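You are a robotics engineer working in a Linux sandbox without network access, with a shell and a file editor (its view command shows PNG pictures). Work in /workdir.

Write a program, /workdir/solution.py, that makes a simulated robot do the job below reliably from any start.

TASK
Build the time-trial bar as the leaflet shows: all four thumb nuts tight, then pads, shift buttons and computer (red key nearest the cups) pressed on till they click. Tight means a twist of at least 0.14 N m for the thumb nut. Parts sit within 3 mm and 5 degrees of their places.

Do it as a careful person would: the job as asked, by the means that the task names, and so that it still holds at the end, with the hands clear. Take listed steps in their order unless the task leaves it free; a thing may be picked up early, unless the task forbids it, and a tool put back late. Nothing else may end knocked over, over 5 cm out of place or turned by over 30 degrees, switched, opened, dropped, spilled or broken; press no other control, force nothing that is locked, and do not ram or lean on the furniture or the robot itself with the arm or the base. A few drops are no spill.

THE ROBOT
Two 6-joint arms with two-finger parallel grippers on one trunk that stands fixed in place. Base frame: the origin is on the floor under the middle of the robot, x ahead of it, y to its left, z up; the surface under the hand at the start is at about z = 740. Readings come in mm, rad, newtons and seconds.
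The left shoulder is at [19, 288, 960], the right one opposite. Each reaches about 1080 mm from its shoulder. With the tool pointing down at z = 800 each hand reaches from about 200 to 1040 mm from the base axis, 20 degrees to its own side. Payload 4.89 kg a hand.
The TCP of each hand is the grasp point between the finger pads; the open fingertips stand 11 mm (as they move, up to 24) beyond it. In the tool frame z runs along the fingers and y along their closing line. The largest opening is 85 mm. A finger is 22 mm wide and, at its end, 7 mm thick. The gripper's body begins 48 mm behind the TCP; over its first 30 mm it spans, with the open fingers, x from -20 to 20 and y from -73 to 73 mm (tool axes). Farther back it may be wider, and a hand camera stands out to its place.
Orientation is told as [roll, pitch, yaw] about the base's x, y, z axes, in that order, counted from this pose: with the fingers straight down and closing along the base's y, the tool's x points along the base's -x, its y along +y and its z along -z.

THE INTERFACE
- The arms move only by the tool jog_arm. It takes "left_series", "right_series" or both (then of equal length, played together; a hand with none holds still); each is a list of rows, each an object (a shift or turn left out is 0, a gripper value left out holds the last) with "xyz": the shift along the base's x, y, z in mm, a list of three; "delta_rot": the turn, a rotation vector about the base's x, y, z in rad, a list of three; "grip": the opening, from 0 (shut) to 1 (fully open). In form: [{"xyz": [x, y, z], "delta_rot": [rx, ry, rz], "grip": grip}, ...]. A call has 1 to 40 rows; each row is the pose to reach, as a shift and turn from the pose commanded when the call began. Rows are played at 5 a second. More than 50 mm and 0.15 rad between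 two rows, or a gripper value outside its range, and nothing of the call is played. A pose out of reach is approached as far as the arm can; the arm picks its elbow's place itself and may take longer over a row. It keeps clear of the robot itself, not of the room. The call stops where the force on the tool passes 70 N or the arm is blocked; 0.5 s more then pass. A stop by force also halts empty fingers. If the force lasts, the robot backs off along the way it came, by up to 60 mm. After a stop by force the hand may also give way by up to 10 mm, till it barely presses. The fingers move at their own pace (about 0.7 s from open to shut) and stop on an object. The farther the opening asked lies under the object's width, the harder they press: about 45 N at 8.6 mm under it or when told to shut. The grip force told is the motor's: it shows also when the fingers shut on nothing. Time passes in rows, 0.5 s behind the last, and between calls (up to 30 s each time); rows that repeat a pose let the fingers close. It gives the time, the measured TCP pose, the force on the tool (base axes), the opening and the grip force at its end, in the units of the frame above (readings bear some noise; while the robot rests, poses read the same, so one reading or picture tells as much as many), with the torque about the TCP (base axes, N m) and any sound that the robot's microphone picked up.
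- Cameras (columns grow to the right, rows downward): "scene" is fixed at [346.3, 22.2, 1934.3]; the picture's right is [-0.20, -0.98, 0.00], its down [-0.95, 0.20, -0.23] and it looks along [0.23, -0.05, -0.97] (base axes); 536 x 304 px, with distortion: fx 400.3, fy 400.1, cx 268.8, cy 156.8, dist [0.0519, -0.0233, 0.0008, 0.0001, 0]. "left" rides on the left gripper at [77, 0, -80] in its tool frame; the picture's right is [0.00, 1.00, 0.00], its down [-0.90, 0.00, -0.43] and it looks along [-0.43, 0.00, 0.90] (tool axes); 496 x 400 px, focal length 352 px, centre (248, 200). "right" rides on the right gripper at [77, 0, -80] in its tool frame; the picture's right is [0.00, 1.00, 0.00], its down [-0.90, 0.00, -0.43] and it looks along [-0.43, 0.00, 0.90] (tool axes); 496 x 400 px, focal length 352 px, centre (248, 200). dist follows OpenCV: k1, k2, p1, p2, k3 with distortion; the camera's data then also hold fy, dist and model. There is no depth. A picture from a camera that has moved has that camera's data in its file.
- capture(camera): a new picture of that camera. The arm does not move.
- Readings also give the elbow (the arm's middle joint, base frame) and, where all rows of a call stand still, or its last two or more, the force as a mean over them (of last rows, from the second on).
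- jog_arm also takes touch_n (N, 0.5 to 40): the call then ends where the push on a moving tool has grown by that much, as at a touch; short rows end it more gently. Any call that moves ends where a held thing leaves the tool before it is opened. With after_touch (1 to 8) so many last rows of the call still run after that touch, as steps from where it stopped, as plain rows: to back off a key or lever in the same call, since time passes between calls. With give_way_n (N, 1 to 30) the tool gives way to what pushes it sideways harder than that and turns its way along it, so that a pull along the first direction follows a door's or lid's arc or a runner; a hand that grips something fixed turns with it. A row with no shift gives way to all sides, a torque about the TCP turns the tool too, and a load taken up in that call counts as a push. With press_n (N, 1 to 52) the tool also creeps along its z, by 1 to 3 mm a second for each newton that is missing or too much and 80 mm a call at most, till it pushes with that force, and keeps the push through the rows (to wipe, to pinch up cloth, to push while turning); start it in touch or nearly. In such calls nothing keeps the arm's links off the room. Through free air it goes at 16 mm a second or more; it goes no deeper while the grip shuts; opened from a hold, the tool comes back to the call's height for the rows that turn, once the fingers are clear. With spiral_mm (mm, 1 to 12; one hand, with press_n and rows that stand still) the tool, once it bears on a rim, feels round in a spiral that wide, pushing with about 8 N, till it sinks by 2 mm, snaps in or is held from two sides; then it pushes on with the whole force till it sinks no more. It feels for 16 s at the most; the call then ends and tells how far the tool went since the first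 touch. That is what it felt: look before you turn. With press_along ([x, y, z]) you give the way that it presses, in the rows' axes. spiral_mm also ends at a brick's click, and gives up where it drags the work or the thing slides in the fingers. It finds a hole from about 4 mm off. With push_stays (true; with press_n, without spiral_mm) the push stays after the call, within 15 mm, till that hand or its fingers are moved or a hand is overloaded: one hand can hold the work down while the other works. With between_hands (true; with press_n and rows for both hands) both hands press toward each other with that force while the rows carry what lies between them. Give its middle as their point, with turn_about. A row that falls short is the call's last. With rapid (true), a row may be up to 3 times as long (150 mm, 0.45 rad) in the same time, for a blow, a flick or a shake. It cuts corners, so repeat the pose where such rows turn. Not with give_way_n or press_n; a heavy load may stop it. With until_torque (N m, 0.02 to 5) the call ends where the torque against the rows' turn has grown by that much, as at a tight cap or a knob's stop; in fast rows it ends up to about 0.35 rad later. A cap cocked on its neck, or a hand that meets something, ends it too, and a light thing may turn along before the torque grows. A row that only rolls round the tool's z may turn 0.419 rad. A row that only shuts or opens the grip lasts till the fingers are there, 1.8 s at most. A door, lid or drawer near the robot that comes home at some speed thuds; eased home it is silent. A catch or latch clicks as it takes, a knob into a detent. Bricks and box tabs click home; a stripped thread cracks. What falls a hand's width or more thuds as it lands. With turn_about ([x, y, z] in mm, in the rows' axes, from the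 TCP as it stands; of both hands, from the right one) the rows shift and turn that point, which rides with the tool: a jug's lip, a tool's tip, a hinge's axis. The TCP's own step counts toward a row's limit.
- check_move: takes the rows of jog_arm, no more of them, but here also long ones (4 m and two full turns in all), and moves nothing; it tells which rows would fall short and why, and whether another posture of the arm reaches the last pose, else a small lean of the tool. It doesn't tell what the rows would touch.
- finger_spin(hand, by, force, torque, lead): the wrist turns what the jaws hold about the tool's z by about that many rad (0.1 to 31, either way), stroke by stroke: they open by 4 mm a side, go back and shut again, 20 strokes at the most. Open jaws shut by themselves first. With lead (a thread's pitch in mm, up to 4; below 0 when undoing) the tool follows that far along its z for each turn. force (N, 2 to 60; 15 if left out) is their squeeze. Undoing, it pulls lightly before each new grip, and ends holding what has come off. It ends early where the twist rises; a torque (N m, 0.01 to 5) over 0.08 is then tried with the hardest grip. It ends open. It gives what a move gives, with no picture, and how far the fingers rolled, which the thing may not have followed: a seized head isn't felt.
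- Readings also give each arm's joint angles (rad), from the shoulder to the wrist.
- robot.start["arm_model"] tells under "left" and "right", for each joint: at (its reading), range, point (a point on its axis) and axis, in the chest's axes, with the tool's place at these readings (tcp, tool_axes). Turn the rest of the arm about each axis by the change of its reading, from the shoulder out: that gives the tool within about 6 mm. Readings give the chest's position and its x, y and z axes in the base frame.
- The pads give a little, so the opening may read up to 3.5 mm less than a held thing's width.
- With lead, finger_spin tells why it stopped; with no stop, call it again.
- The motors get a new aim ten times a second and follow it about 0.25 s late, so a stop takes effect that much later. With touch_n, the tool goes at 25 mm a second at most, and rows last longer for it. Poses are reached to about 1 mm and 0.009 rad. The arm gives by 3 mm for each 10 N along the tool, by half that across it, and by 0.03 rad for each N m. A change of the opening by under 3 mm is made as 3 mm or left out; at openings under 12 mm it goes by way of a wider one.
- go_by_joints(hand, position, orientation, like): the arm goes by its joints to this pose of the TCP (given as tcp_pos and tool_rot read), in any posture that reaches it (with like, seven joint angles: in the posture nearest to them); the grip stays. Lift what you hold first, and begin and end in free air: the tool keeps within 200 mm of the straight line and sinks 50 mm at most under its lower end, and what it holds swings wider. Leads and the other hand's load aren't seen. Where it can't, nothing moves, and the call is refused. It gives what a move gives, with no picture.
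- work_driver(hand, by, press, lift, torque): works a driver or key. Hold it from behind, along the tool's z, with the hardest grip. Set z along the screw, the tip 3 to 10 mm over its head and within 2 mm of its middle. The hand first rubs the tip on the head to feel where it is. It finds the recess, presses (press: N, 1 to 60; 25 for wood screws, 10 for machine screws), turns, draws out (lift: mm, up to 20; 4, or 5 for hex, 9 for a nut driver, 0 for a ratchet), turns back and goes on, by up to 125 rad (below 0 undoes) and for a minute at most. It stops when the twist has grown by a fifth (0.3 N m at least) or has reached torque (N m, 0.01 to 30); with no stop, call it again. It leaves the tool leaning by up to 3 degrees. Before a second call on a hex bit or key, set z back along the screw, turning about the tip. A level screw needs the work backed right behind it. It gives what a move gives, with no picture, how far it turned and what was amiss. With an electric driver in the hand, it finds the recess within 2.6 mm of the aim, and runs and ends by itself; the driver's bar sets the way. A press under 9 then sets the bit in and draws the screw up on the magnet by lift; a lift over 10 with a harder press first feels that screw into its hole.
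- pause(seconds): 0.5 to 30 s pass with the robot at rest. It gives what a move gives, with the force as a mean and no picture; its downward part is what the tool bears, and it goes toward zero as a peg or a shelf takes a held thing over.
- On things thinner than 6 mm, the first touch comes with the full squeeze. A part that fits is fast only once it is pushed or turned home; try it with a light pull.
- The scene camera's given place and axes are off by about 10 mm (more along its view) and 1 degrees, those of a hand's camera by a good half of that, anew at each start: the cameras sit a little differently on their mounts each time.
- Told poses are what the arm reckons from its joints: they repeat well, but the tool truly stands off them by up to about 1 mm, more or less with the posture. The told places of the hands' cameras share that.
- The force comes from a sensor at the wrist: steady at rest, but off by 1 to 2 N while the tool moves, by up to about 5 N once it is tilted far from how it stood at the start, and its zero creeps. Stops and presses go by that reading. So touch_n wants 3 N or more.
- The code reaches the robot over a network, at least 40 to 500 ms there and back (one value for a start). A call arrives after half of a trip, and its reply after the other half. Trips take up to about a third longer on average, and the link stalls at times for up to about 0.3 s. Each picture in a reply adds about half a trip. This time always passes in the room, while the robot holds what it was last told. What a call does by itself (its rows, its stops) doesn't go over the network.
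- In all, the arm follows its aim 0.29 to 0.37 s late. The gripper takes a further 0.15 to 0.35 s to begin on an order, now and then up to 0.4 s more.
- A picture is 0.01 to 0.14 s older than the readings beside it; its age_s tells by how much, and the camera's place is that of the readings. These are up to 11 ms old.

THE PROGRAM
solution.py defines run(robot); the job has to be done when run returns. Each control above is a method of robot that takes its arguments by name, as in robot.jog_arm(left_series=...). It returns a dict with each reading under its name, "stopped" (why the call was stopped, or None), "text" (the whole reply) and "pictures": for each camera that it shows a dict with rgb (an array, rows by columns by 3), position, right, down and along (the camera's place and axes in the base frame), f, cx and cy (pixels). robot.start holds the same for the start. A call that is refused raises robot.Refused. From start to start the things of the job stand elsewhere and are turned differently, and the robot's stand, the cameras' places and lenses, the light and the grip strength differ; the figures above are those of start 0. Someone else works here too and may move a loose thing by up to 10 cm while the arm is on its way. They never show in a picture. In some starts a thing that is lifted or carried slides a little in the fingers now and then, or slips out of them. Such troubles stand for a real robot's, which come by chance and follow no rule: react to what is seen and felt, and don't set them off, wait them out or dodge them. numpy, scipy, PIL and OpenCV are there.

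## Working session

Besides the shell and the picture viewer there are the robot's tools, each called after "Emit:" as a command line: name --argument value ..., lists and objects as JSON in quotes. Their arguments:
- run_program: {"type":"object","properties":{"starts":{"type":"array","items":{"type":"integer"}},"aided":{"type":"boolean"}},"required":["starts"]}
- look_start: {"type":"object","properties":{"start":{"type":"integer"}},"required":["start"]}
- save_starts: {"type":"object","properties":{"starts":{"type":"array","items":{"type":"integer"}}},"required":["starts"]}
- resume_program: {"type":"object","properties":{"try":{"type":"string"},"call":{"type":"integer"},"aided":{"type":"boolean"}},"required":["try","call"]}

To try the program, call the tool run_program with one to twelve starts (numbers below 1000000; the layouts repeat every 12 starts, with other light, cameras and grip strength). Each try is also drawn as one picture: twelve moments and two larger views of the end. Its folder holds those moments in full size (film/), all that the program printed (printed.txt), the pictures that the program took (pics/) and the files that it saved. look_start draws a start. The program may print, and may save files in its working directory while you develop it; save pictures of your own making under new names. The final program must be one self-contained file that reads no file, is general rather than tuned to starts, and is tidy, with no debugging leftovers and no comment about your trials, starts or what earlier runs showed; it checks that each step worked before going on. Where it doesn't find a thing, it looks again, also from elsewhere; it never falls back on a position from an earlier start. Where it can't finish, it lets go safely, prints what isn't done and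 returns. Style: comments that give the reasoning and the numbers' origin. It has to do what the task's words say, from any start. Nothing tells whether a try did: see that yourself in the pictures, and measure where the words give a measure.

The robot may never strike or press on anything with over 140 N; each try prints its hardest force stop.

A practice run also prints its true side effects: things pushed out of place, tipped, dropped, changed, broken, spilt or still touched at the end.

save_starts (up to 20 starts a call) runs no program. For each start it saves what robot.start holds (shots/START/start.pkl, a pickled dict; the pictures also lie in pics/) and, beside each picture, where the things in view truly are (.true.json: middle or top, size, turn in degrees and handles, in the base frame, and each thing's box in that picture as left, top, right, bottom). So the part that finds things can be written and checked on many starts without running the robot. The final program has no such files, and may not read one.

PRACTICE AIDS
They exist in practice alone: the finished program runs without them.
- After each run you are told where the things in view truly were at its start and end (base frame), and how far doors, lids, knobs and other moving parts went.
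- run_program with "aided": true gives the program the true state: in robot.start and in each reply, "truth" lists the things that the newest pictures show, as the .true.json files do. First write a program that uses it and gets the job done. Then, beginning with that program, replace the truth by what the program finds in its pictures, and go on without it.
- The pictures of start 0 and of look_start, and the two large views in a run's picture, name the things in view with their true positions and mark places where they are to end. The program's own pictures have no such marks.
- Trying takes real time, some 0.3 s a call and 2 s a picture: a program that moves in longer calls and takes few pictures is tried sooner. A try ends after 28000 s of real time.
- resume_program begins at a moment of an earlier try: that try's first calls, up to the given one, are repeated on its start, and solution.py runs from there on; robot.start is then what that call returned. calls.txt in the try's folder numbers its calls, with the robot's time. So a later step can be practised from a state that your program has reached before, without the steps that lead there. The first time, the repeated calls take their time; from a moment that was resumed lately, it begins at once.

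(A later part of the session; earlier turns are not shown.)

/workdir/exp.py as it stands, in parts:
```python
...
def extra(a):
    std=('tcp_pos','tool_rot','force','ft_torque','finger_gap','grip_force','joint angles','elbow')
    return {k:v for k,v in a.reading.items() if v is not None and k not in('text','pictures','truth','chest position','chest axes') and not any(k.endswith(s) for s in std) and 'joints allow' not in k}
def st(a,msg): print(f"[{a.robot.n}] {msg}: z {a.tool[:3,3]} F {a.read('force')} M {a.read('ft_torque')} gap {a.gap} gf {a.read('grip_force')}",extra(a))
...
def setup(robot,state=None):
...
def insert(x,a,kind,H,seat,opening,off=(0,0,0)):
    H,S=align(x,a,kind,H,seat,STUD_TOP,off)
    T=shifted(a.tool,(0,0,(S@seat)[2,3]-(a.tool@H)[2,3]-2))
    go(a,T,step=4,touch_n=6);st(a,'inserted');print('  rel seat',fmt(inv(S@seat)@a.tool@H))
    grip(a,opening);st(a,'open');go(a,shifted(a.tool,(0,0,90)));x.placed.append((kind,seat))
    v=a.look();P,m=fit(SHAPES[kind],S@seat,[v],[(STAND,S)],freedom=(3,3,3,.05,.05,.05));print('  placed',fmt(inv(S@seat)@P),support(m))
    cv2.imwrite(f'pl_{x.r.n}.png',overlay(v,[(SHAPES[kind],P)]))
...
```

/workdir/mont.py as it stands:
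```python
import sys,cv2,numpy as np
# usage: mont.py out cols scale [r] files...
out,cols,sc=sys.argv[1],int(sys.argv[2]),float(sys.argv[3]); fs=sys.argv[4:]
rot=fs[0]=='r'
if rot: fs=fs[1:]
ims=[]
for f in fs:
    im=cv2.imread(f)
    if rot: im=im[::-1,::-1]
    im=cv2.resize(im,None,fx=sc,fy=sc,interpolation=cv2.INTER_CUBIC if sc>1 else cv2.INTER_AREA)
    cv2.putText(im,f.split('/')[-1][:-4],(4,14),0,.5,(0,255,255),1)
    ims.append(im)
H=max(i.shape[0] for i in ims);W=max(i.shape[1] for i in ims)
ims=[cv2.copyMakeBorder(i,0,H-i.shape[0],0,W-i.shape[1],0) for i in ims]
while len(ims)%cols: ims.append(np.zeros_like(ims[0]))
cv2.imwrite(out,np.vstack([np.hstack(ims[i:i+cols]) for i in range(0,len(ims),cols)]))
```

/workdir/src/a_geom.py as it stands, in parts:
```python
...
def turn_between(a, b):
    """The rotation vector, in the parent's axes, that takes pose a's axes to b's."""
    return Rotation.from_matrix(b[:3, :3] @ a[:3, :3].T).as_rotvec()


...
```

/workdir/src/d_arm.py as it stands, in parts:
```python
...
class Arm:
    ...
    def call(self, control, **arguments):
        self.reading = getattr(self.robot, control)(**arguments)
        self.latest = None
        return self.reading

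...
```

```bash
cd /workdir; sed -i "s/and 'joints allow' not in k}/and 'joints allow' not in k and k!='stopped'}/; s/return {k:v for k,v in a.reading/return {k[:40]:str(v)[:150 if 'stopped in' not in k else 30] for k,v in a.reading/" exp.py; cut -c1-190 runs/007_start1/printed.txt | head -60; cd runs/007_start1; python3 ../../mont.py ../../v/a.png 3 .66 $(ls al_*.png | sort -V | sed -n '2p;8p;10p;12p') $(ls pl_*.png | sort -V | tail -2)
```

```text
calib right [651.38 -35.76 739.94] [-0.09 -0.15  0.08] [-1.87 -1.22  8.88] [-0.14 -0.31  0.36] 0.8188244831279916
exact [ 0.32 -0.76  0.25] [ 0.11  0.16 -0.36]
exact [-0.12  0.57  0.09] [-0.06  0.25  0.03]
exact [-0.04 -0.43 -0.19] [-0.25 -0.18 -0.04]
exact [ 0.26  0.52 -0.05] [-0.05 -0.2   0.1 ]
exact [ 0.01  0.08 -0.24] [ 0.24  0.16 -0.14]
exact [ 0.39 -0.7   0.2 ] [-0.19 -0.07  0.04]
calib left [650.07 -37.18 740.06] [-0.08 -0.09  0.01] [ 1.18  0.09 -5.05] [0.53 0.3  0.33] 0.8748208052418633
SAVED s0 31
red riser at [ 512.71 -399.4   740.39] [ 0.01  0.03 90.49] 0.9683196735909267
[35] down: z [ 512.86 -399.72  768.59] F [ 0.7 -0.3  0. ] M [0.06 0.11 0.  ] gap 45.2 gf 0.1 {'time': 59.0}
[36] gripped: z [ 512.86 -399.72  768.59] F [ 0.8 -0.5  0.2] M [0.06 0.12 0.01] gap 28.0 gf 57.1 {'time': 61.1}
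[37] lifted: z [ 512.66 -399.62  808.29] F [ 1.   0.8 -1.2] M [-0.12  0.14 -0.02] gap 28.0 gf 56.4 {'time': 62.3}
  held moved [-0.02 -0.13 -0.19] [-0.02  0.2   0.01] 0.89 stand moved [  0.6  -54.62 143.99] [-0.03  0.17  0.1 ] 0.87 rel [-0.25 -0.97  9.9 ] [-0.01 -0.08  0.25]
  held moved [-0.01 -0.    0.01] [-0.06 -0.    0.04] 0.92 stand moved [  0.44 -54.82 144.33] [-0.07  0.17  0.08] 0.87 rel [0.33 0.2  2.99] [-0.03 -0.11 -0.09]
[42] inserted: z [650.73 -89.79 848.43] F [ 1. -1.  0.] M [ 0.15  0.13 -0.01] gap 28.0 gf 56.8 {'stopped': "stopped in row 18 (right hand): the force on the tool changed by as much as was as
  rel seat [-0.4   0.7  -0.31] [-0.03  0.03 -0.15]
[43] open: z [650.73 -89.79 848.43] F [ 0.8 -0.7 -0.2] M [0.1 0.1 0. ] gap 41.6 gf 0.1 {'time': 74.8}
  placed [-0.73  0.48  0.93] [-0.03  0.91 -0.09] 0.9685772813971445
red riser at [868.2  201.45 740.34] [ -0.01   0.   -66.97] 0.9719260709636767
[50] down: z [868.41 201.65 768.89] F [-0.1 -0.4 -0.1] M [ 0.08 -0.03  0.03] gap 45.2 gf 0.1 {'time': 86.7}
[51] gripped: z [868.41 201.65 768.89] F [ 0.2 -0.6  0. ] M [ 0.09 -0.01  0.02] gap 28.0 gf 56.8 {'time': 88.9}
[52] lifted: z [868.01 200.95 808.49] F [ 0.5 -0.7 -0.5] M [0.08 0.04 0.  ] gap 28.0 gf 56.3 {'time': 90.0}
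  held moved [-0.    0.19  0.57] [-0.21  0.3   0.08] 0.91 stand moved [  0.43  54.82 144.49] [-0.01  0.12 -0.04] 0.93 rel [-0.65  0.36  9.97] [-0.06  0.25 -0.15]
  held moved [ 0.04  0.07 -0.02] [ 0.17 -0.03  0.03] 0.94 stand moved [  0.55  55.14 144.41] [-0.01  0.16 -0.01] 0.91 rel [0.03 0.45 2.06] [ 0.15 -0.23  0.12]
[57] inserted: z [650.08  18.57 850.67] F [ 0.5 -0.4  0.8] M [0.02 0.09 0.  ] gap 28.0 gf 57.4 {'stopped': "stopped in row 18 (left hand): the force on the tool changed by as much as was ask
  rel seat [0.07 0.55 2.26] [ 0.16 -0.14  0.07]
[58] open: z [650.08  18.57 850.67] F [ 0.2 -0.4 -0.1] M [ 0.07  0.02 -0.01] gap 41.6 gf 0.1 {'time': 102.0}
  placed [-0.5   0.28  0.4 ] [0.25 0.61 0.13] 0.9771487288714839
silver riser at [639.75 407.82 740.17] [ -0.01   0.01 -72.91] 0.9031672425752755
[65] down: z [639.57 407.36 765.5 ] F [ 0.2 -0.4  0. ] M [ 0.07 -0.01  0.05] gap 44.8 gf 0.0 {'time': 115.2}
[66] gripped: z [639.57 407.36 765.7 ] F [ 0.1 -0.5  0.2] M [ 0.1  -0.01  0.04] gap 28.0 gf 56.4 {'time': 117.4}
[67] lifted: z [638.97 408.16 805.7 ] F [-0.1 -0.4 -0.7] M [ 0.06 -0.05 -0.01] gap 28.0 gf 56.8 {'time': 118.6}
  held moved [-0.61 -0.25  0.06] [-0.08  0.21 -0.  ] 0.88 stand moved [  0.48  54.82 144.35] [ 0.    0.15 -0.05] 0.95 rel [-0.79 -1.38  9.57] [-0.19 -0.17  0.  ]
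  held moved [ 0.03  0.06 -0.06] [0.33 0.03 0.03] 0.89 stand moved [  0.75  55.   144.48] [-0.    0.23 -0.  ] 0.94 rel [-0.3   0.65  3.44] [ 0.15 -0.18  0.21]
[72] inserted: z [651.15  18.33 866.04] F [ 0.4 -0.5 -0.1] M [0.06 0.04 0.03] gap 28.0 gf 56.5 {'stopped': "stopped in row 13 (left hand): the force on the tool changed by as much as was ask
  rel seat [-0.19  0.44  0.04] [ 0.2  -0.17  0.16]
[73] open: z [651.15  18.33 866.04] F [ 0.1 -0.2 -0.1] M [0.03 0.01 0.02] gap 41.6 gf 0.1 {'time': 129.7}
  placed [-0.51  0.16  0.35] [-0.31  0.74  0.19] 0.9543303825641639
silver riser at [ 846.69 -598.45  740.25] [  0.     0.03 -88.64] 0.9168791958467398
[80] down: z [ 846.8  -598.92  766.42] F [ 1.1 -0.2 -0.3] M [0.02 0.17 0.02] gap 45.2 gf 0.1 {'time': 142.6}
[81] gripped: z [ 846.8  -598.92  766.62] F [ 0.1 -1.5  0.5] M [ 0.22  0.01 -0.02] gap 28.0 gf 57.4 {'time': 144.1}
[82] lifted: z [ 846.6  -598.72  805.52] F [ 1.3  0.3 -1.3] M [-0.06  0.17 -0.02] gap 28.0 gf 56.5 {'time': 145.3}
  held moved [-0.24  0.21 -2.05] [ 0.1  -0.16  0.18] 0.89 stand moved [  0.53 -54.7  144.21] [0.   0.2  0.02] 0.93 rel [-0.64 -0.19  8.  ] [ 0.14 -0.07  0.17]
  held moved [ 0.04 -0.   -0.05] [-0.05 -0.06  0.01] 0.92 stand moved [  0.19 -54.69 144.4 ] [0.   0.22 0.04] 0.94 rel [ 0.6  -0.12  3.13] [ 0.1  -0.12  0.06]
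[87] inserted: z [652.13 -90.53 912.63] F [ 0.4 -0.2 -0.7] M [ 0.03  0.07 -0.02] gap 28.0 gf 56.9 {'stopped': "stopped in row 3 (right hand): the force on the tool changed by as much as was 
  rel seat [ 0.06 -0.19 43.73] [ 0.15 -0.03  0.  ]
[88] open: z [652.03 -90.53 912.63] F [ 0.8 -0.1 -0.1] M [ 0.02  0.11 -0.02] gap 41.6 gf 0.0 {'time': 154.3}
  placed [-0.21 -0.18 -0.55] [ 0.1  -0.25 -0.03] 0.8985218819907519
bridge at [766.01 -35.2  740.  ] [0.01 0.21 0.09] 0.9004733728812694
[95] down: z [796.55 -35.7  765.56] F [0.7 0.4 0.5] M [-0.07  0.09 -0.01] gap 40.5 gf 0.0 {'time': 167.7}
[96] gripped: z [796.55 -35.7  765.76] F [0.8 0.3 0.5] M [-0.07  0.06 -0.03] gap 23.9 gf 56.7 {'time': 169.2}
[97] lifted: z [795.65 -35.7  805.26] F [ 0.2  0.1 -1.6] M [ 0.    0.01 -0.03] gap 23.9 gf 57.0 {'time': 170.4}
  held moved [ 0.05 -0.47  0.47] [-0.09 -0.1  -0.08] 0.96 stand moved [  0.12   0.03 144.07] [ 0.02  0.16 -0.03] 0.8 rel [ 0.71 -0.92 10.35] [-0.47 -0.31  0.1 ]
  held moved [ 0.   -0.02 -0.01] [ 0.02 -0.    0.01] 0.96 stand moved [ -0.02   0.17 144.  ] [ 0.    0.2  -0.01] 0.85 rel [-0.56 -0.52  2.71] [ 0.19 -0.23  0.09]
[102] inserted: z [681.4  -35.28 875.1 ] F [1.2 0.6 3.9] M [-0.17  0.53 -0.04] gap 23.9 gf 56.0 {'time': 177.8}
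  rel seat [ 0.03  0.13 -0.22] [ 0.14 -0.12  0.06]
[103] open: z [681.3  -35.28 873.1 ] F [ 1.   0.6 -0.3] M [-0.08  0.14  0.  ] gap 37.9 gf 0.1 {'time': 179.2}
  placed [ 0.19 -0.23  0.  ] [0.09 0.5  0.11] 0.8951052670061601
SAVED s1 106
```

View /workdir/v/a.png

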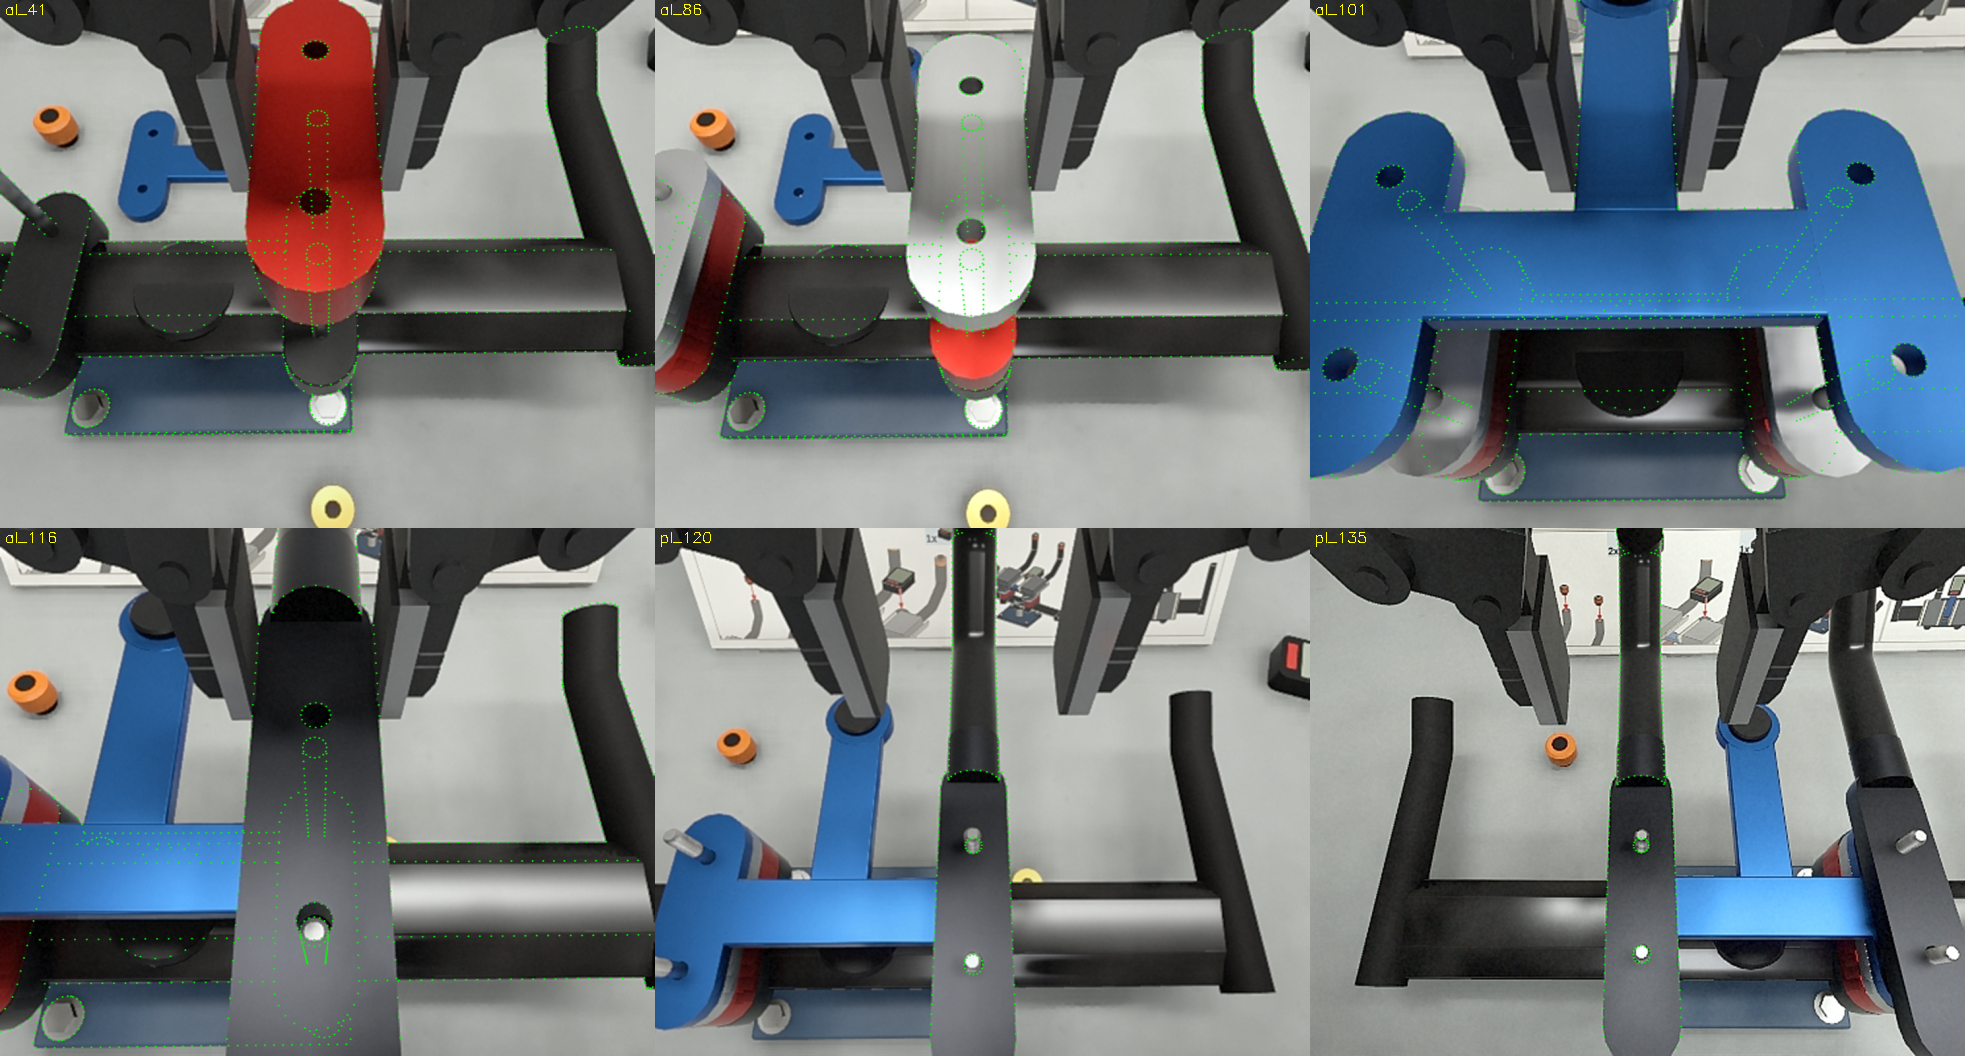

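```bash
cd /workdir; cat > solution.py <<'EOF'
import sys; sys.path.insert(0,'/workdir')
from exp import *
def run(robot):
    x=setup(robot);L,R=x.L,x.R
    T0=R.tool
    def rows(ps):
        o=R.call('jog_arm',right_series=[dict(xyz=list(map(float,p[:3])),delta_rot=list(map(float,p[3:]))) for p in ps])
    def show(m): T=R.tool;print(m,(T[:3,3]-T0[:3,3]).round(1),(turn_between(T0,T)*1000).round(0),R.reading['time'])
    z=np.zeros(6)
    for name,d in (('z3',[0,0,3.5,0,0,0]),('z10',[0,0,10,0,0,0]),('x10',[10,0,0,0,0,0]),('-x10',[-10,0,0,0,0,0]),('y10',[0,10,0,0,0,0]),('z3r',[0,0,3.5,0,0,.03]),('r',[0,0,0,0,0,.1]),('z40',[0,0,40,0,0,0])):
        for k in range(4): rows([d,z]);show(name)
    for k in range(4): rows([z]);show('still')
    for k in range(4): rows([[0,0,10,0,0,0],z,z,z]);show('z10 hold')
    c=np.zeros(6)
    for k in range(14): rows([[.3,0,0,0,0,0]]);c[0]+=.3;show(f'x {c[0]:.1f}')
    for k in range(10): rows([[0,0,0,0,0,.003]]);c[5]+=.003;show(f'rz {c[5]:.3f}')
    for k in range(8): rows([[0,.2,-3,0,0,0]]);c[1]+=.2;show(f'y {c[1]:.1f} with z')
EOF
```

```text
(no output)
```

Emit:
run_program --starts '[1]'

```text
start 1: the program ran to its end; ended at 78 s after 72 calls; force stops 0; side effects: none; picture: runs/008_start1/film.png
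truly, at the start (base frame, mm): tall red riser middle [868.0, 203.0, 750.0], turned 23.0 degrees; tall red riser middle [512.0, -399.0, 750.0], turned 0.0 degrees; short silver riser middle [640.0, 410.0, 745.0], turned 17.0 degrees; short silver riser middle [846.0, -598.0, 745.0], turned 1.0 degrees; blue bridge middle [798.0, -35.0, 746.0], turned -90.0 degrees; bar extension middle [649.0, 245.0, 782.0], turned -79.0 degrees; bar extension middle [545.0, -273.0, 782.0], turned -93.0 degrees; white arm cup middle [528.0, 375.0, 750.0], turned 33.0 degrees; white arm cup middle [668.0, -387.0, 750.0], turned 120.0 degrees; thumb nut middle [501.0, 106.0, 746.0], turned 19.0 degrees; grey arm pad middle [810.0, 372.0, 750.0], turned -89.0 degrees; orange shift button middle [788.0, 80.0, 752.0], turned 34.0 degrees; thumb nut middle [568.0, 178.0, 746.0], turned -154.0 degrees; thumb nut middle [567.0, -95.0, 746.0], turned 108.0 degrees; grey arm pad middle [388.0, -80.0, 750.0], turned -123.0 degrees; orange shift button middle [454.0, -206.0, 752.0], turned -155.0 degrees
truly, at the end (base frame, mm): tall red riser middle [868.0, 203.0, 750.0], turned 23.0 degrees; tall red riser middle [512.0, -399.0, 750.0], turned 0.0 degrees; short silver riser middle [640.0, 410.0, 745.0], turned 17.0 degrees; short silver riser middle [846.0, -598.0, 745.0], turned 1.0 degrees; blue bridge middle [798.0, -35.0, 746.0], turned -90.0 degrees; bar extension middle [649.0, 245.0, 782.0], turned -79.0 degrees; bar extension middle [545.0, -273.0, 782.0], turned -93.0 degrees; white arm cup middle [528.0, 375.0, 750.0], turned 33.0 degrees; white arm cup middle [668.0, -387.0, 750.0], turned 120.0 degrees; thumb nut middle [501.0, 106.0, 746.0], turned 19.0 degrees; grey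 arm pad middle [810.0, 372.0, 750.0], turned -89.0 degrees; orange shift button middle [788.0, 80.0, 752.0], turned 34.0 degrees; thumb nut middle [568.0, 178.0, 746.0], turned -154.0 degrees; thumb nut middle [567.0, -95.0, 746.0], turned 108.0 degrees; grey arm pad middle [388.0, -80.0, 750.0], turned -123.0 degrees; orange shift button middle [454.0, -206.0, 752.0], turned -155.0 degrees
  0.2 -0.5] [ 0. -2. -0.] 13.7
-x10 [-0.1  0.1  0.1] [ 0.  0. -2.] 14.9
-x10 [ 0.  -0.1  0.3] [0. 0. 0.] 16.0
-x10 [0.  0.  0.1] [0. 0. 0.] 17.1
-x10 [0.  0.1 0.3] [0. 0. 0.] 18.3
y10 [-0.2  0.2  0.2] [2. 0. 0.] 19.6
y10 [-0.5  0.4  0.3] [2. 0. 0.] 20.8
y10 [-0.4  0.5  0.5] [2. 0. 0.] 21.9
y10 [-0.3  0.1  0.2] [2. 0. 0.] 23.1
z3r [-0.2 -0.2  0. ] [-0. -0.  3.] 24.2
z3r [-0.2 -0.1 -0.3] [ 0. -2.  2.] 25.4
z3r [-0.1 -0.1  0.4] [ 0. -2. -0.] 26.5
z3r [-0.1 -0.1  0.4] [ 0. -2.  1.] 27.7
r [-0.1 -0.1  0.4] [ 0. -2.  1.] 28.9
r [-0.1 -0.1  0.4] [ 2. -2.  1.] 30.1
r [-0.1 -0.1  0.4] [ 2. -2.  0.] 31.2
r [-0.1 -0.1  0.4] [ 2. -2.  1.] 32.4
z40 [ 0.1 -0.1  0.1] [ 2. -2.  1.] 33.5
z40 [ 0.2 -0.3  0.8] [ 2. -2.  1.] 34.7
z40 [-0.1  0.3  0.2] [ 2. -2.  1.] 35.8
z40 [-0.1  0.4  0.6] [ 2. -2.  1.] 37.0
still [0.  0.1 0.3] [ 2. -2.  1.] 37.9
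still [0.  0.1 0.3] [ 2. -2.  1.] 38.9
still [0.  0.1 0.3] [ 2. -2.  1.] 39.9
still [0.  0.1 0.3] [ 2. -2.  1.] 40.8
z10 hold [0.1 0.2 0.1] [ 2. -2.  1.] 42.4
z10 hold [0.3 0.2 0.6] [ 2. -2.  1.] 43.9
z10 hold [ 0.3 -0.1  0.4] [ 2. -2.  1.] 45.5
z10 hold [0.3 0.  0.2] [ 2. -2.  1.] 47.1
x 0.3 [0.3 0.  0.3] [ 2. -2.  1.] 48.1
x 0.6 [0.3 0.  0.3] [ 2. -2.  1.] 49.0
x 0.9 [1.5 0.  0.1] [ 2. -2.  1.] 50.0
x 1.2 [1.4 0.  0.2] [ 2. -2.  1.] 51.0
x 1.5 [1.4 0.  0.2] [ 2. -2.  1.] 51.9
x 1.8 [2.4 0.1 0.3] [ 2. -2.  1.] 52.9
x 2.1 [2.3 0.1 0.4] [ 2. -2.  1.] 53.8
x 2.4 [2.3 0.1 0.4] [ 2. -2.  1.] 54.8
x 2.7 [3.4 0.3 0.4] [ 2. -2.  1.] 55.7
x 3.0 [3.4 0.4 0.4] [ 2. -2.  1.] 56.7
x 3.3 [3.4 0.4 0.4] [ 2. -2.  1.] 57.6
x 3.6 [3.4 0.4 0.4] [ 2. -2.  1.] 58.5
x 3.9 [4.3 0.3 0. ] [ 2. -2.  1.] 59.5
x 4.2 [4.3 0.3 0.1] [ 2. -2.  1.] 60.6
rz 0.003 [4.3 0.2 0.1] [ 2. -2.  1.] 61.6
rz 0.006 [4.3 0.2 0.1] [ 2. -2.  1.] 62.5
rz 0.009 [4.3 0.3 0.1] [ 2. -2. 11.] 63.5
rz 0.012 [4.3 0.3 0.1] [ 2. -2. 11.] 64.4
rz 0.015 [4.3 0.3 0.1] [ 2. -2. 11.] 65.3
rz 0.018 [4.3 0.2 0.1] [ 2. -2. 19.] 66.3
rz 0.021 [4.3 0.2 0.1] [ 2. -2. 19.] 67.2
rz 0.024 [4.3 0.2 0.1] [ 2. -2. 19.] 68.2
rz 0.027 [4.3 0.2 0.1] [ 2. -2. 28.] 69.1
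rz 0.030 [4.3 0.2 0.1] [ 2. -2. 28.] 70.1
y 0.2 with z [ 4.5  0.2 -2.8] [ 2. -2. 28.] 71.1
y 0.4 with z [ 4.5  0.4 -5.9] [ 2. -2. 28.] 72.0
y 0.6 with z [ 4.4  0.3 -9.1] [ 2. -2. 28.] 73.0
y 0.8 with z [  4.4   1.2 -11.9] [ 2. -2. 28.] 74.0
y 1.0 with z [  4.5   0.9 -14.6] [ 2. -2. 28.] 74.9
y 1.2 with z [  4.3   1.  -17.9] [ 2. -2. 28.] 75.9
y 1.4 with z [  4.3   1.  -21.1] [ 2. -2. 28.] 76.8
y 1.6 with z [  4.1   2.1 -23.5] [ 2. -2. 28.] 77.8
```

```bash
cd /workdir; ls; ls runs; wc -l src/*.py *.py; cat src/a_geom.py src/b_models.py
```

```text
__pycache__
ba.py
cal005.npy
cal005b.npy
dev.py
exp.py
fitdev.py
lib0.py
mont.py
ms.py
pics
rect.py
runs
shots
solution.py
src
start0
t1.py
t10.py
t2.py
t3.py
t4.py
t5.py
t6.py
t7.py
t8.py
t9.py
v
002_start1
003_start1
005_start1
006_start1
007_start1
008_start1
  194 src/a_geom.py
  103 src/b_models.py
  145 src/c_vision.py
  117 src/d_arm.py
   34 ba.py
   28 dev.py
   79 exp.py
   77 fitdev.py
   37 lib0.py
   16 mont.py
   12 ms.py
   37 rect.py
   17 solution.py
   14 t1.py
   11 t10.py
    6 t2.py
   18 t3.py
    7 t4.py
   13 t5.py
    4 t6.py
   32 t7.py
    7 t8.py
   10 t9.py
 1018 total
import functools
import itertools

import cv2
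import numpy as np
from scipy import ndimage
from scipy.spatial import ConvexHull
from scipy.spatial.transform import Rotation


# ---------------------------------------------------------------------------------------------
# Poses: 4 x 4 matrices, mm and rad
# ---------------------------------------------------------------------------------------------

def pose(at=(0, 0, 0), turn=(0, 0, 0)):
    """The pose with this origin and this rotation (a rotation vector or a matrix)."""
    m = np.eye(4)
    m[:3, :3] = turn if np.ndim(turn) == 2 else Rotation.from_rotvec(turn).as_matrix()
    m[:3, 3] = at
    return m


def flat(x, y, z, yaw=0.0):
    return pose((x, y, z), (0, 0, yaw))


def inv(m):
    return pose(-m[:3, :3].T @ m[:3, 3], m[:3, :3].T)


def apply(m, points):
    return np.asarray(points, float) @ m[:3, :3].T + m[:3, 3]


def shifted(m, by):
    return pose(m[:3, 3] + by, m[:3, :3])


def turn_between(a, b):
    """The rotation vector, in the parent's axes, that takes pose a's axes to b's."""
    return Rotation.from_matrix(b[:3, :3] @ a[:3, :3].T).as_rotvec()


def gap_between(a, b):
    """Distance and angle between two poses."""
    return norm(b[:3, 3] - a[:3, 3]), norm(turn_between(a, b))


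def blend(a, b, s):
    return pose(a[:3, 3] + s * (b[:3, 3] - a[:3, 3]),
                Rotation.from_rotvec(s * turn_between(a, b)).as_matrix() @ a[:3, :3])


def yaw_of(m):
    return np.arctan2(m[1, 0], m[0, 0])


def tilt_of(m):
    return np.arccos(np.clip(m[2, 2], -1, 1))


def wrap(angle):
    return (angle + np.pi) % (2 * np.pi) - np.pi


def norm(v):
    return np.linalg.norm(v, axis=-1)


def unit(v):
    v = np.asarray(v, float)
    return v / np.maximum(norm(v), 1e-9)[..., None]


def grid(*axes):
    return np.array(list(itertools.product(*axes)), float)


# ---------------------------------------------------------------------------------------------
# Shapes: unions of convex solids. One description serves for seeing and for keeping clear.
# ---------------------------------------------------------------------------------------------

def circle(radius, x=0.0, y=0.0, n=24):
    a = (np.arange(n) + 0.5) * 2 * np.pi / n
    return np.c_[x + radius * np.cos(a), y + radius * np.sin(a)]


def rounded(length, width, radius, x=0.0, y=0.0):
    """Outline of a rectangle with round corners; a stadium where the radius is half the width."""
    ring = circle(radius)
    return ring + np.sign(ring) * [length / 2 - radius, width / 2 - radius] + [x, y]


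def level(outline, z):
    return np.c_[outline, np.full(len(outline), z)]


def prism(outline, z0, z1):
    return np.r_[level(outline, z0), level(outline, z1)]


def box(xs, ys, zs):
    return grid(xs, ys, zs)


def tube(a, b, radius):
    """A round bar between two points of one x-z plane."""
    along = unit(np.subtract(b, a))
    ring = circle(radius) @ np.array([[0, 1, 0], np.cross(along, [0, 1, 0])])
    return np.r_[ring + a, ring + b]


class Solid:
    """The convex hull of some points."""

    def __init__(self, points):
        self.hull = ConvexHull(points)
        self.corners = self.hull.points[self.hull.vertices]
        self.planes = np.unique(self.hull.equations.round(5), axis=0)
        self.low, self.high = self.corners.min(0), self.corners.max(0)

    def edges(self):
        """Each edge's ends and the normals of the two faces that meet there."""
        hull = self.hull
        for i, (triangle, neighbours) in enumerate(zip(hull.simplices, hull.neighbors)):
            for k, j in enumerate(neighbours):
                if j > i and hull.equations[i, :3] @ hull.equations[j, :3] < 0.9999:
                    yield *hull.points[np.delete(triangle, k)], hull.equations[i, :3], hull.equations[j, :3]

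    def distance(self, points):
        """Distance from the solid: negative inside, and never overstated."""
        return (points @ self.planes[:, :3].T + self.planes[:, 3]).max(1)

    def hides(self, points, eye, grow):
        """Whether the solid, grown by so many mm, lies between each point and the eye."""
        start = points @ self.planes[:, :3].T + self.planes[:, 3] - grow
        end = self.planes[:, :3] @ eye + self.planes[:, 3] - grow
        with np.errstate(divide="ignore", invalid="ignore"):
            cut = start / (start - end)
        enter = np.where(start > 0, np.where(end > 0, np.inf, cut), 0).max(1)
        return enter < np.where(end > 0, cut, 1).min(1)


class Shape:
    """Solids, and marks: closed lines on level faces, such as the rims of holes."""

    def __init__(self, solids, marks=(), spacing=3.0):
        self.solids = [Solid(s) for s in solids]
        self.corners = np.vstack([s.corners for s in self.solids])
        up = np.array([0.0, 0, 1])
        lines = [(*edge, edge[2] @ edge[3] < 0.87, False) for s in self.solids for edge in s.edges()]
        for mark in marks:
            facing = up if mark[0, 2] > 0 else -up
            lines += [(a, b, facing, facing, True, True) for a, b in zip(mark, np.roll(mark, 1, 0))]
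        rows = []
        for a, b, one, other, sharp, is_mark in lines:
            length = norm(b - a)
            n = max(1, round(length / spacing))
            rows += [[*(a + (b - a) * (k + 0.5) / n), *(b - a) / length, *one, *other, sharp, is_mark, length / n]
                     for k in range(n)]
        rows = np.array(rows)
        # An edge whose outside lies in or against a neighbouring solid is no edge of the whole.
        outside = rows[:, :3] + 0.6 * unit(rows[:, 6:9] + rows[:, 9:12])
        joined = np.zeros(len(rows), bool)
        for face in (rows[:, 6:9], rows[:, 9:12]):
            joined |= self.distance(rows[:, :3] + 0.3 * face) < 0.05
        rows = rows[~joined & (self.distance(outside) > 0.05) | (rows[:, 13] > 0)]
        self.points, self.tangents, self.faces = rows[:, :3], rows[:, 3:6], (rows[:, 6:9], rows[:, 9:12])
        self.sharp, self.is_mark, self.lengths = rows[:, 12] > 0, rows[:, 13] > 0, rows[:, 14]

    def distance(self, points, up_to=30.0):
        found = np.full(len(points), up_to)
        for s in self.solids:
            near = np.all((points > s.low - up_to) & (points < s.high + up_to), axis=1)
            if near.any():
                found[near] = np.minimum(found[near], s.distance(points[near]))
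        return found

    def hides(self, points, eye, grow):
        hidden = np.zeros(len(points), bool)
        rays = unit(points - eye)
        for s in self.solids:
            to_middle = (s.low + s.high) / 2 - eye
            near = ~hidden & (norm(np.cross(rays, to_middle)) < norm(s.high - s.low) / 2 + 2 * abs(grow))
            if near.any():
                hidden[near] = s.hides(points[near], eye, grow)
        return hidden

    def edges_seen(self, eye):
        """Indices of the edge points that show from this eye, and which of them are outline."""
        front = [np.einsum("ij,ij->i", eye - self.points, face) > 0 for face in self.faces]
        index = np.flatnonzero((front[0] != front[1]) | (self.sharp & front[0]))
        index = index[~self.hides(self.points[index], eye, -0.15)]
        return index, (front[0] != front[1])[index]


# ---------------------------------------------------------------------------------------------
# The kit. Sizes in mm, measured on the parts. Each part's origin is the middle of its underside
# (between its holes, if it has any); x points forward as the part sits on the bar.
# ---------------------------------------------------------------------------------------------

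TABLE_Z = 740.0
STUD_X, STUD_Y, STUD_TOP = 22.0, 55.0, 144.0    # four M6 studs
PUCK_X, SOCKET_X = 92.0, 172.0                  # the computer's mount; an extension's open tip


def holes(z, ys=(0,)):
    return [level(circle(3.3, x, y, 16), z) for x in (-STUD_X, STUD_X) for y in ys]


def stand_shape():
    wing = [(-27, 66), (-13.5, 75.5), (13.5, 75.5), (24.3, 66), (13.5, 56.7), (-13.5, 56.7)]
    solids = [box((-49.7, 49.7), (-69.7, 69.7), (0, 10)), prism(circle(14.2), 10, 43), prism(circle(20), 43, 74.5),
              [(x, y, z) for x, z in wing for y in (-186, 186)]]
    for side in (-1, 1):
        y = 186 * side
        solids += [prism(rounded(84, 28, 14, 0, STUD_Y * side), 60.3, 80),
                   tube((-30, y, 66), (105, y, 66), 12), tube((105, y, 66), (135, y, 80), 12)]
        for end in (-1, 1):
            solids += [prism(circle(3, STUD_X * end, STUD_Y * side, 16), 80, STUD_TOP),
                       prism(circle(9, 38 * end, 58 * side), 10, 11.5)]
    return Shape(solids, spacing=4.0)


def riser_shape(height):
    return Shape([prism(rounded(84, 28, 14), 0, height)], holes(height) + holes(0))


def bridge_shape():
    lobes = [prism(rounded(84, 28, 14, 0, y), 0, 8) for y in (-STUD_Y, STUD_Y)]
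    return Shape(lobes + [box((-12.7, 12.7), (-STUD_Y, STUD_Y), (0, 8)), box((0, PUCK_X), (-11.8, 11.8), (0, 8)),
                          prism(circle(16, PUCK_X), 0, 8), prism(circle(11, PUCK_X), 8, 12)],
                 holes(8, (-STUD_Y, STUD_Y)) + holes(0, (-STUD_Y, STUD_Y)))


def extension_shape():
    return Shape([prism(rounded(122, 28, 14, 1), 0, 12), tube((50, 0, 11.5), (128, 0, 11.5), 10.7),
                  tube((128, 0, 11.5), (168, 0, 39.3), 10.7), prism(circle(11.5, SOCKET_X), 47, 88)],
                 holes(12) + holes(0) + [level(circle(8.6, SOCKET_X), 88)])


def cup_shape():
    # Pairs of outer and inner (y, z) along the half profile: foot, knee and rim of the wall.
    profile = [[(29.5, 0), (29, 4)], [(39, 7.5), (36.4, 9.6)], [(42, 19.2), (38.9, 19.8)]]
    strips = [[(side * y, z) for side in (-1, 1) for y, z in profile[0]]]
    strips += [[(side * y, z) for y, z in a + b] for side in (-1, 1) for a, b in zip(profile, profile[1:])]
    return Shape([[(x, y, z) for x in (-45, 45) for y, z in strip] for strip in strips], holes(4) + holes(0))


def button_shape():
    head = np.r_[prism(circle(11.6), 9, 20), level(circle(9.7), 22)]
    return Shape([prism(circle(7.5), 0, 9), head], [level(circle(6), 22.3)])


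def computer_shape():
    def patch(x0, x1, y):
        return level(np.array([(x0, -y), (x1, -y), (x1, y), (x0, y)]), 18.2)
    return Shape([prism(rounded(68, 46, 7.5), 0, 18)], [patch(-17, 29, 18), patch(-29, -22, 13)])


STAND = stand_shape()
SHAPES = {
    "red riser": riser_shape(20), "silver riser": riser_shape(10), "bridge": bridge_shape(),
    "extension": extension_shape(), "cup": cup_shape(),
    "nut": Shape([prism(circle(9.7), 0, 12)], [level(circle(3.5, n=16), z) for z in (0, 12)]),
    "pad": Shape([prism(rounded(86.5, 53, 2.5), 0, 20.5)]),
    "button": button_shape(), "computer": computer_shape()}


# ---------------------------------------------------------------------------------------------
# The hand, in the tool frame
# ---------------------------------------------------------------------------------------------

FULL_GAP = 85.0
DOWN = np.diag([-1.0, 1, -1])                   # the tool's axes at roll = pitch = yaw = 0
CAMERA_MOUNT = pose((76.9, 0, -80.3), unit([(0, 1, 0), (-0.9028, 0, -0.43), (-0.43, 0, 0.9028)]).T)


def tip_reach(gap):
    """How far the fingertips stand beyond the TCP: they swing on 57.5 mm links, from 11 to 24 mm."""
    return np.sqrt(57.5 ** 2 - (gap / 2 - 5.5) ** 2) - 33


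def finger_solids(gap):
    """Pad, back and linkage of both fingers."""
    g, t, s = gap / 2, tip_reach(gap), gap / FULL_GAP
    pieces = [(11, [(g, t), (g + 7, t), (g, t - 38), (g + 7, t - 38)]),
              (8, [(g + 7, t - 5), (g + 11.5, t - 8), (g + 14, t - 38), (g + 7, t - 38)]),
              (19, [(g, t - 38), (g + 14, t - 38), (g + 28, t - 42), (g + 32, t - 50),
                    (65 + 8 * s, -58 - 22 * s), (58 + 8 * s, -70 - 22 * s), (8, -75), (8, -62)])]
    return [[(x, side * y, z) for x in (-half, half) for y, z in outline]
            for side in (-1, 1) for half, outline in pieces]


BODY_SOLIDS = [[(x, y, z) for x in (-16, 16) for y, z in grid((-18, 18), (-47,)).tolist() + [(-43, -80), (43, -80), (-38, -100), (38, -100)]],
               prism(circle(39, n=12), -300, -95),
               [(x, y, z) for y in (-16, 16) for x, z in ((86, -78), (98, -103), (70, -115), (58, -92), (36, -125), (36, -112))]]
```

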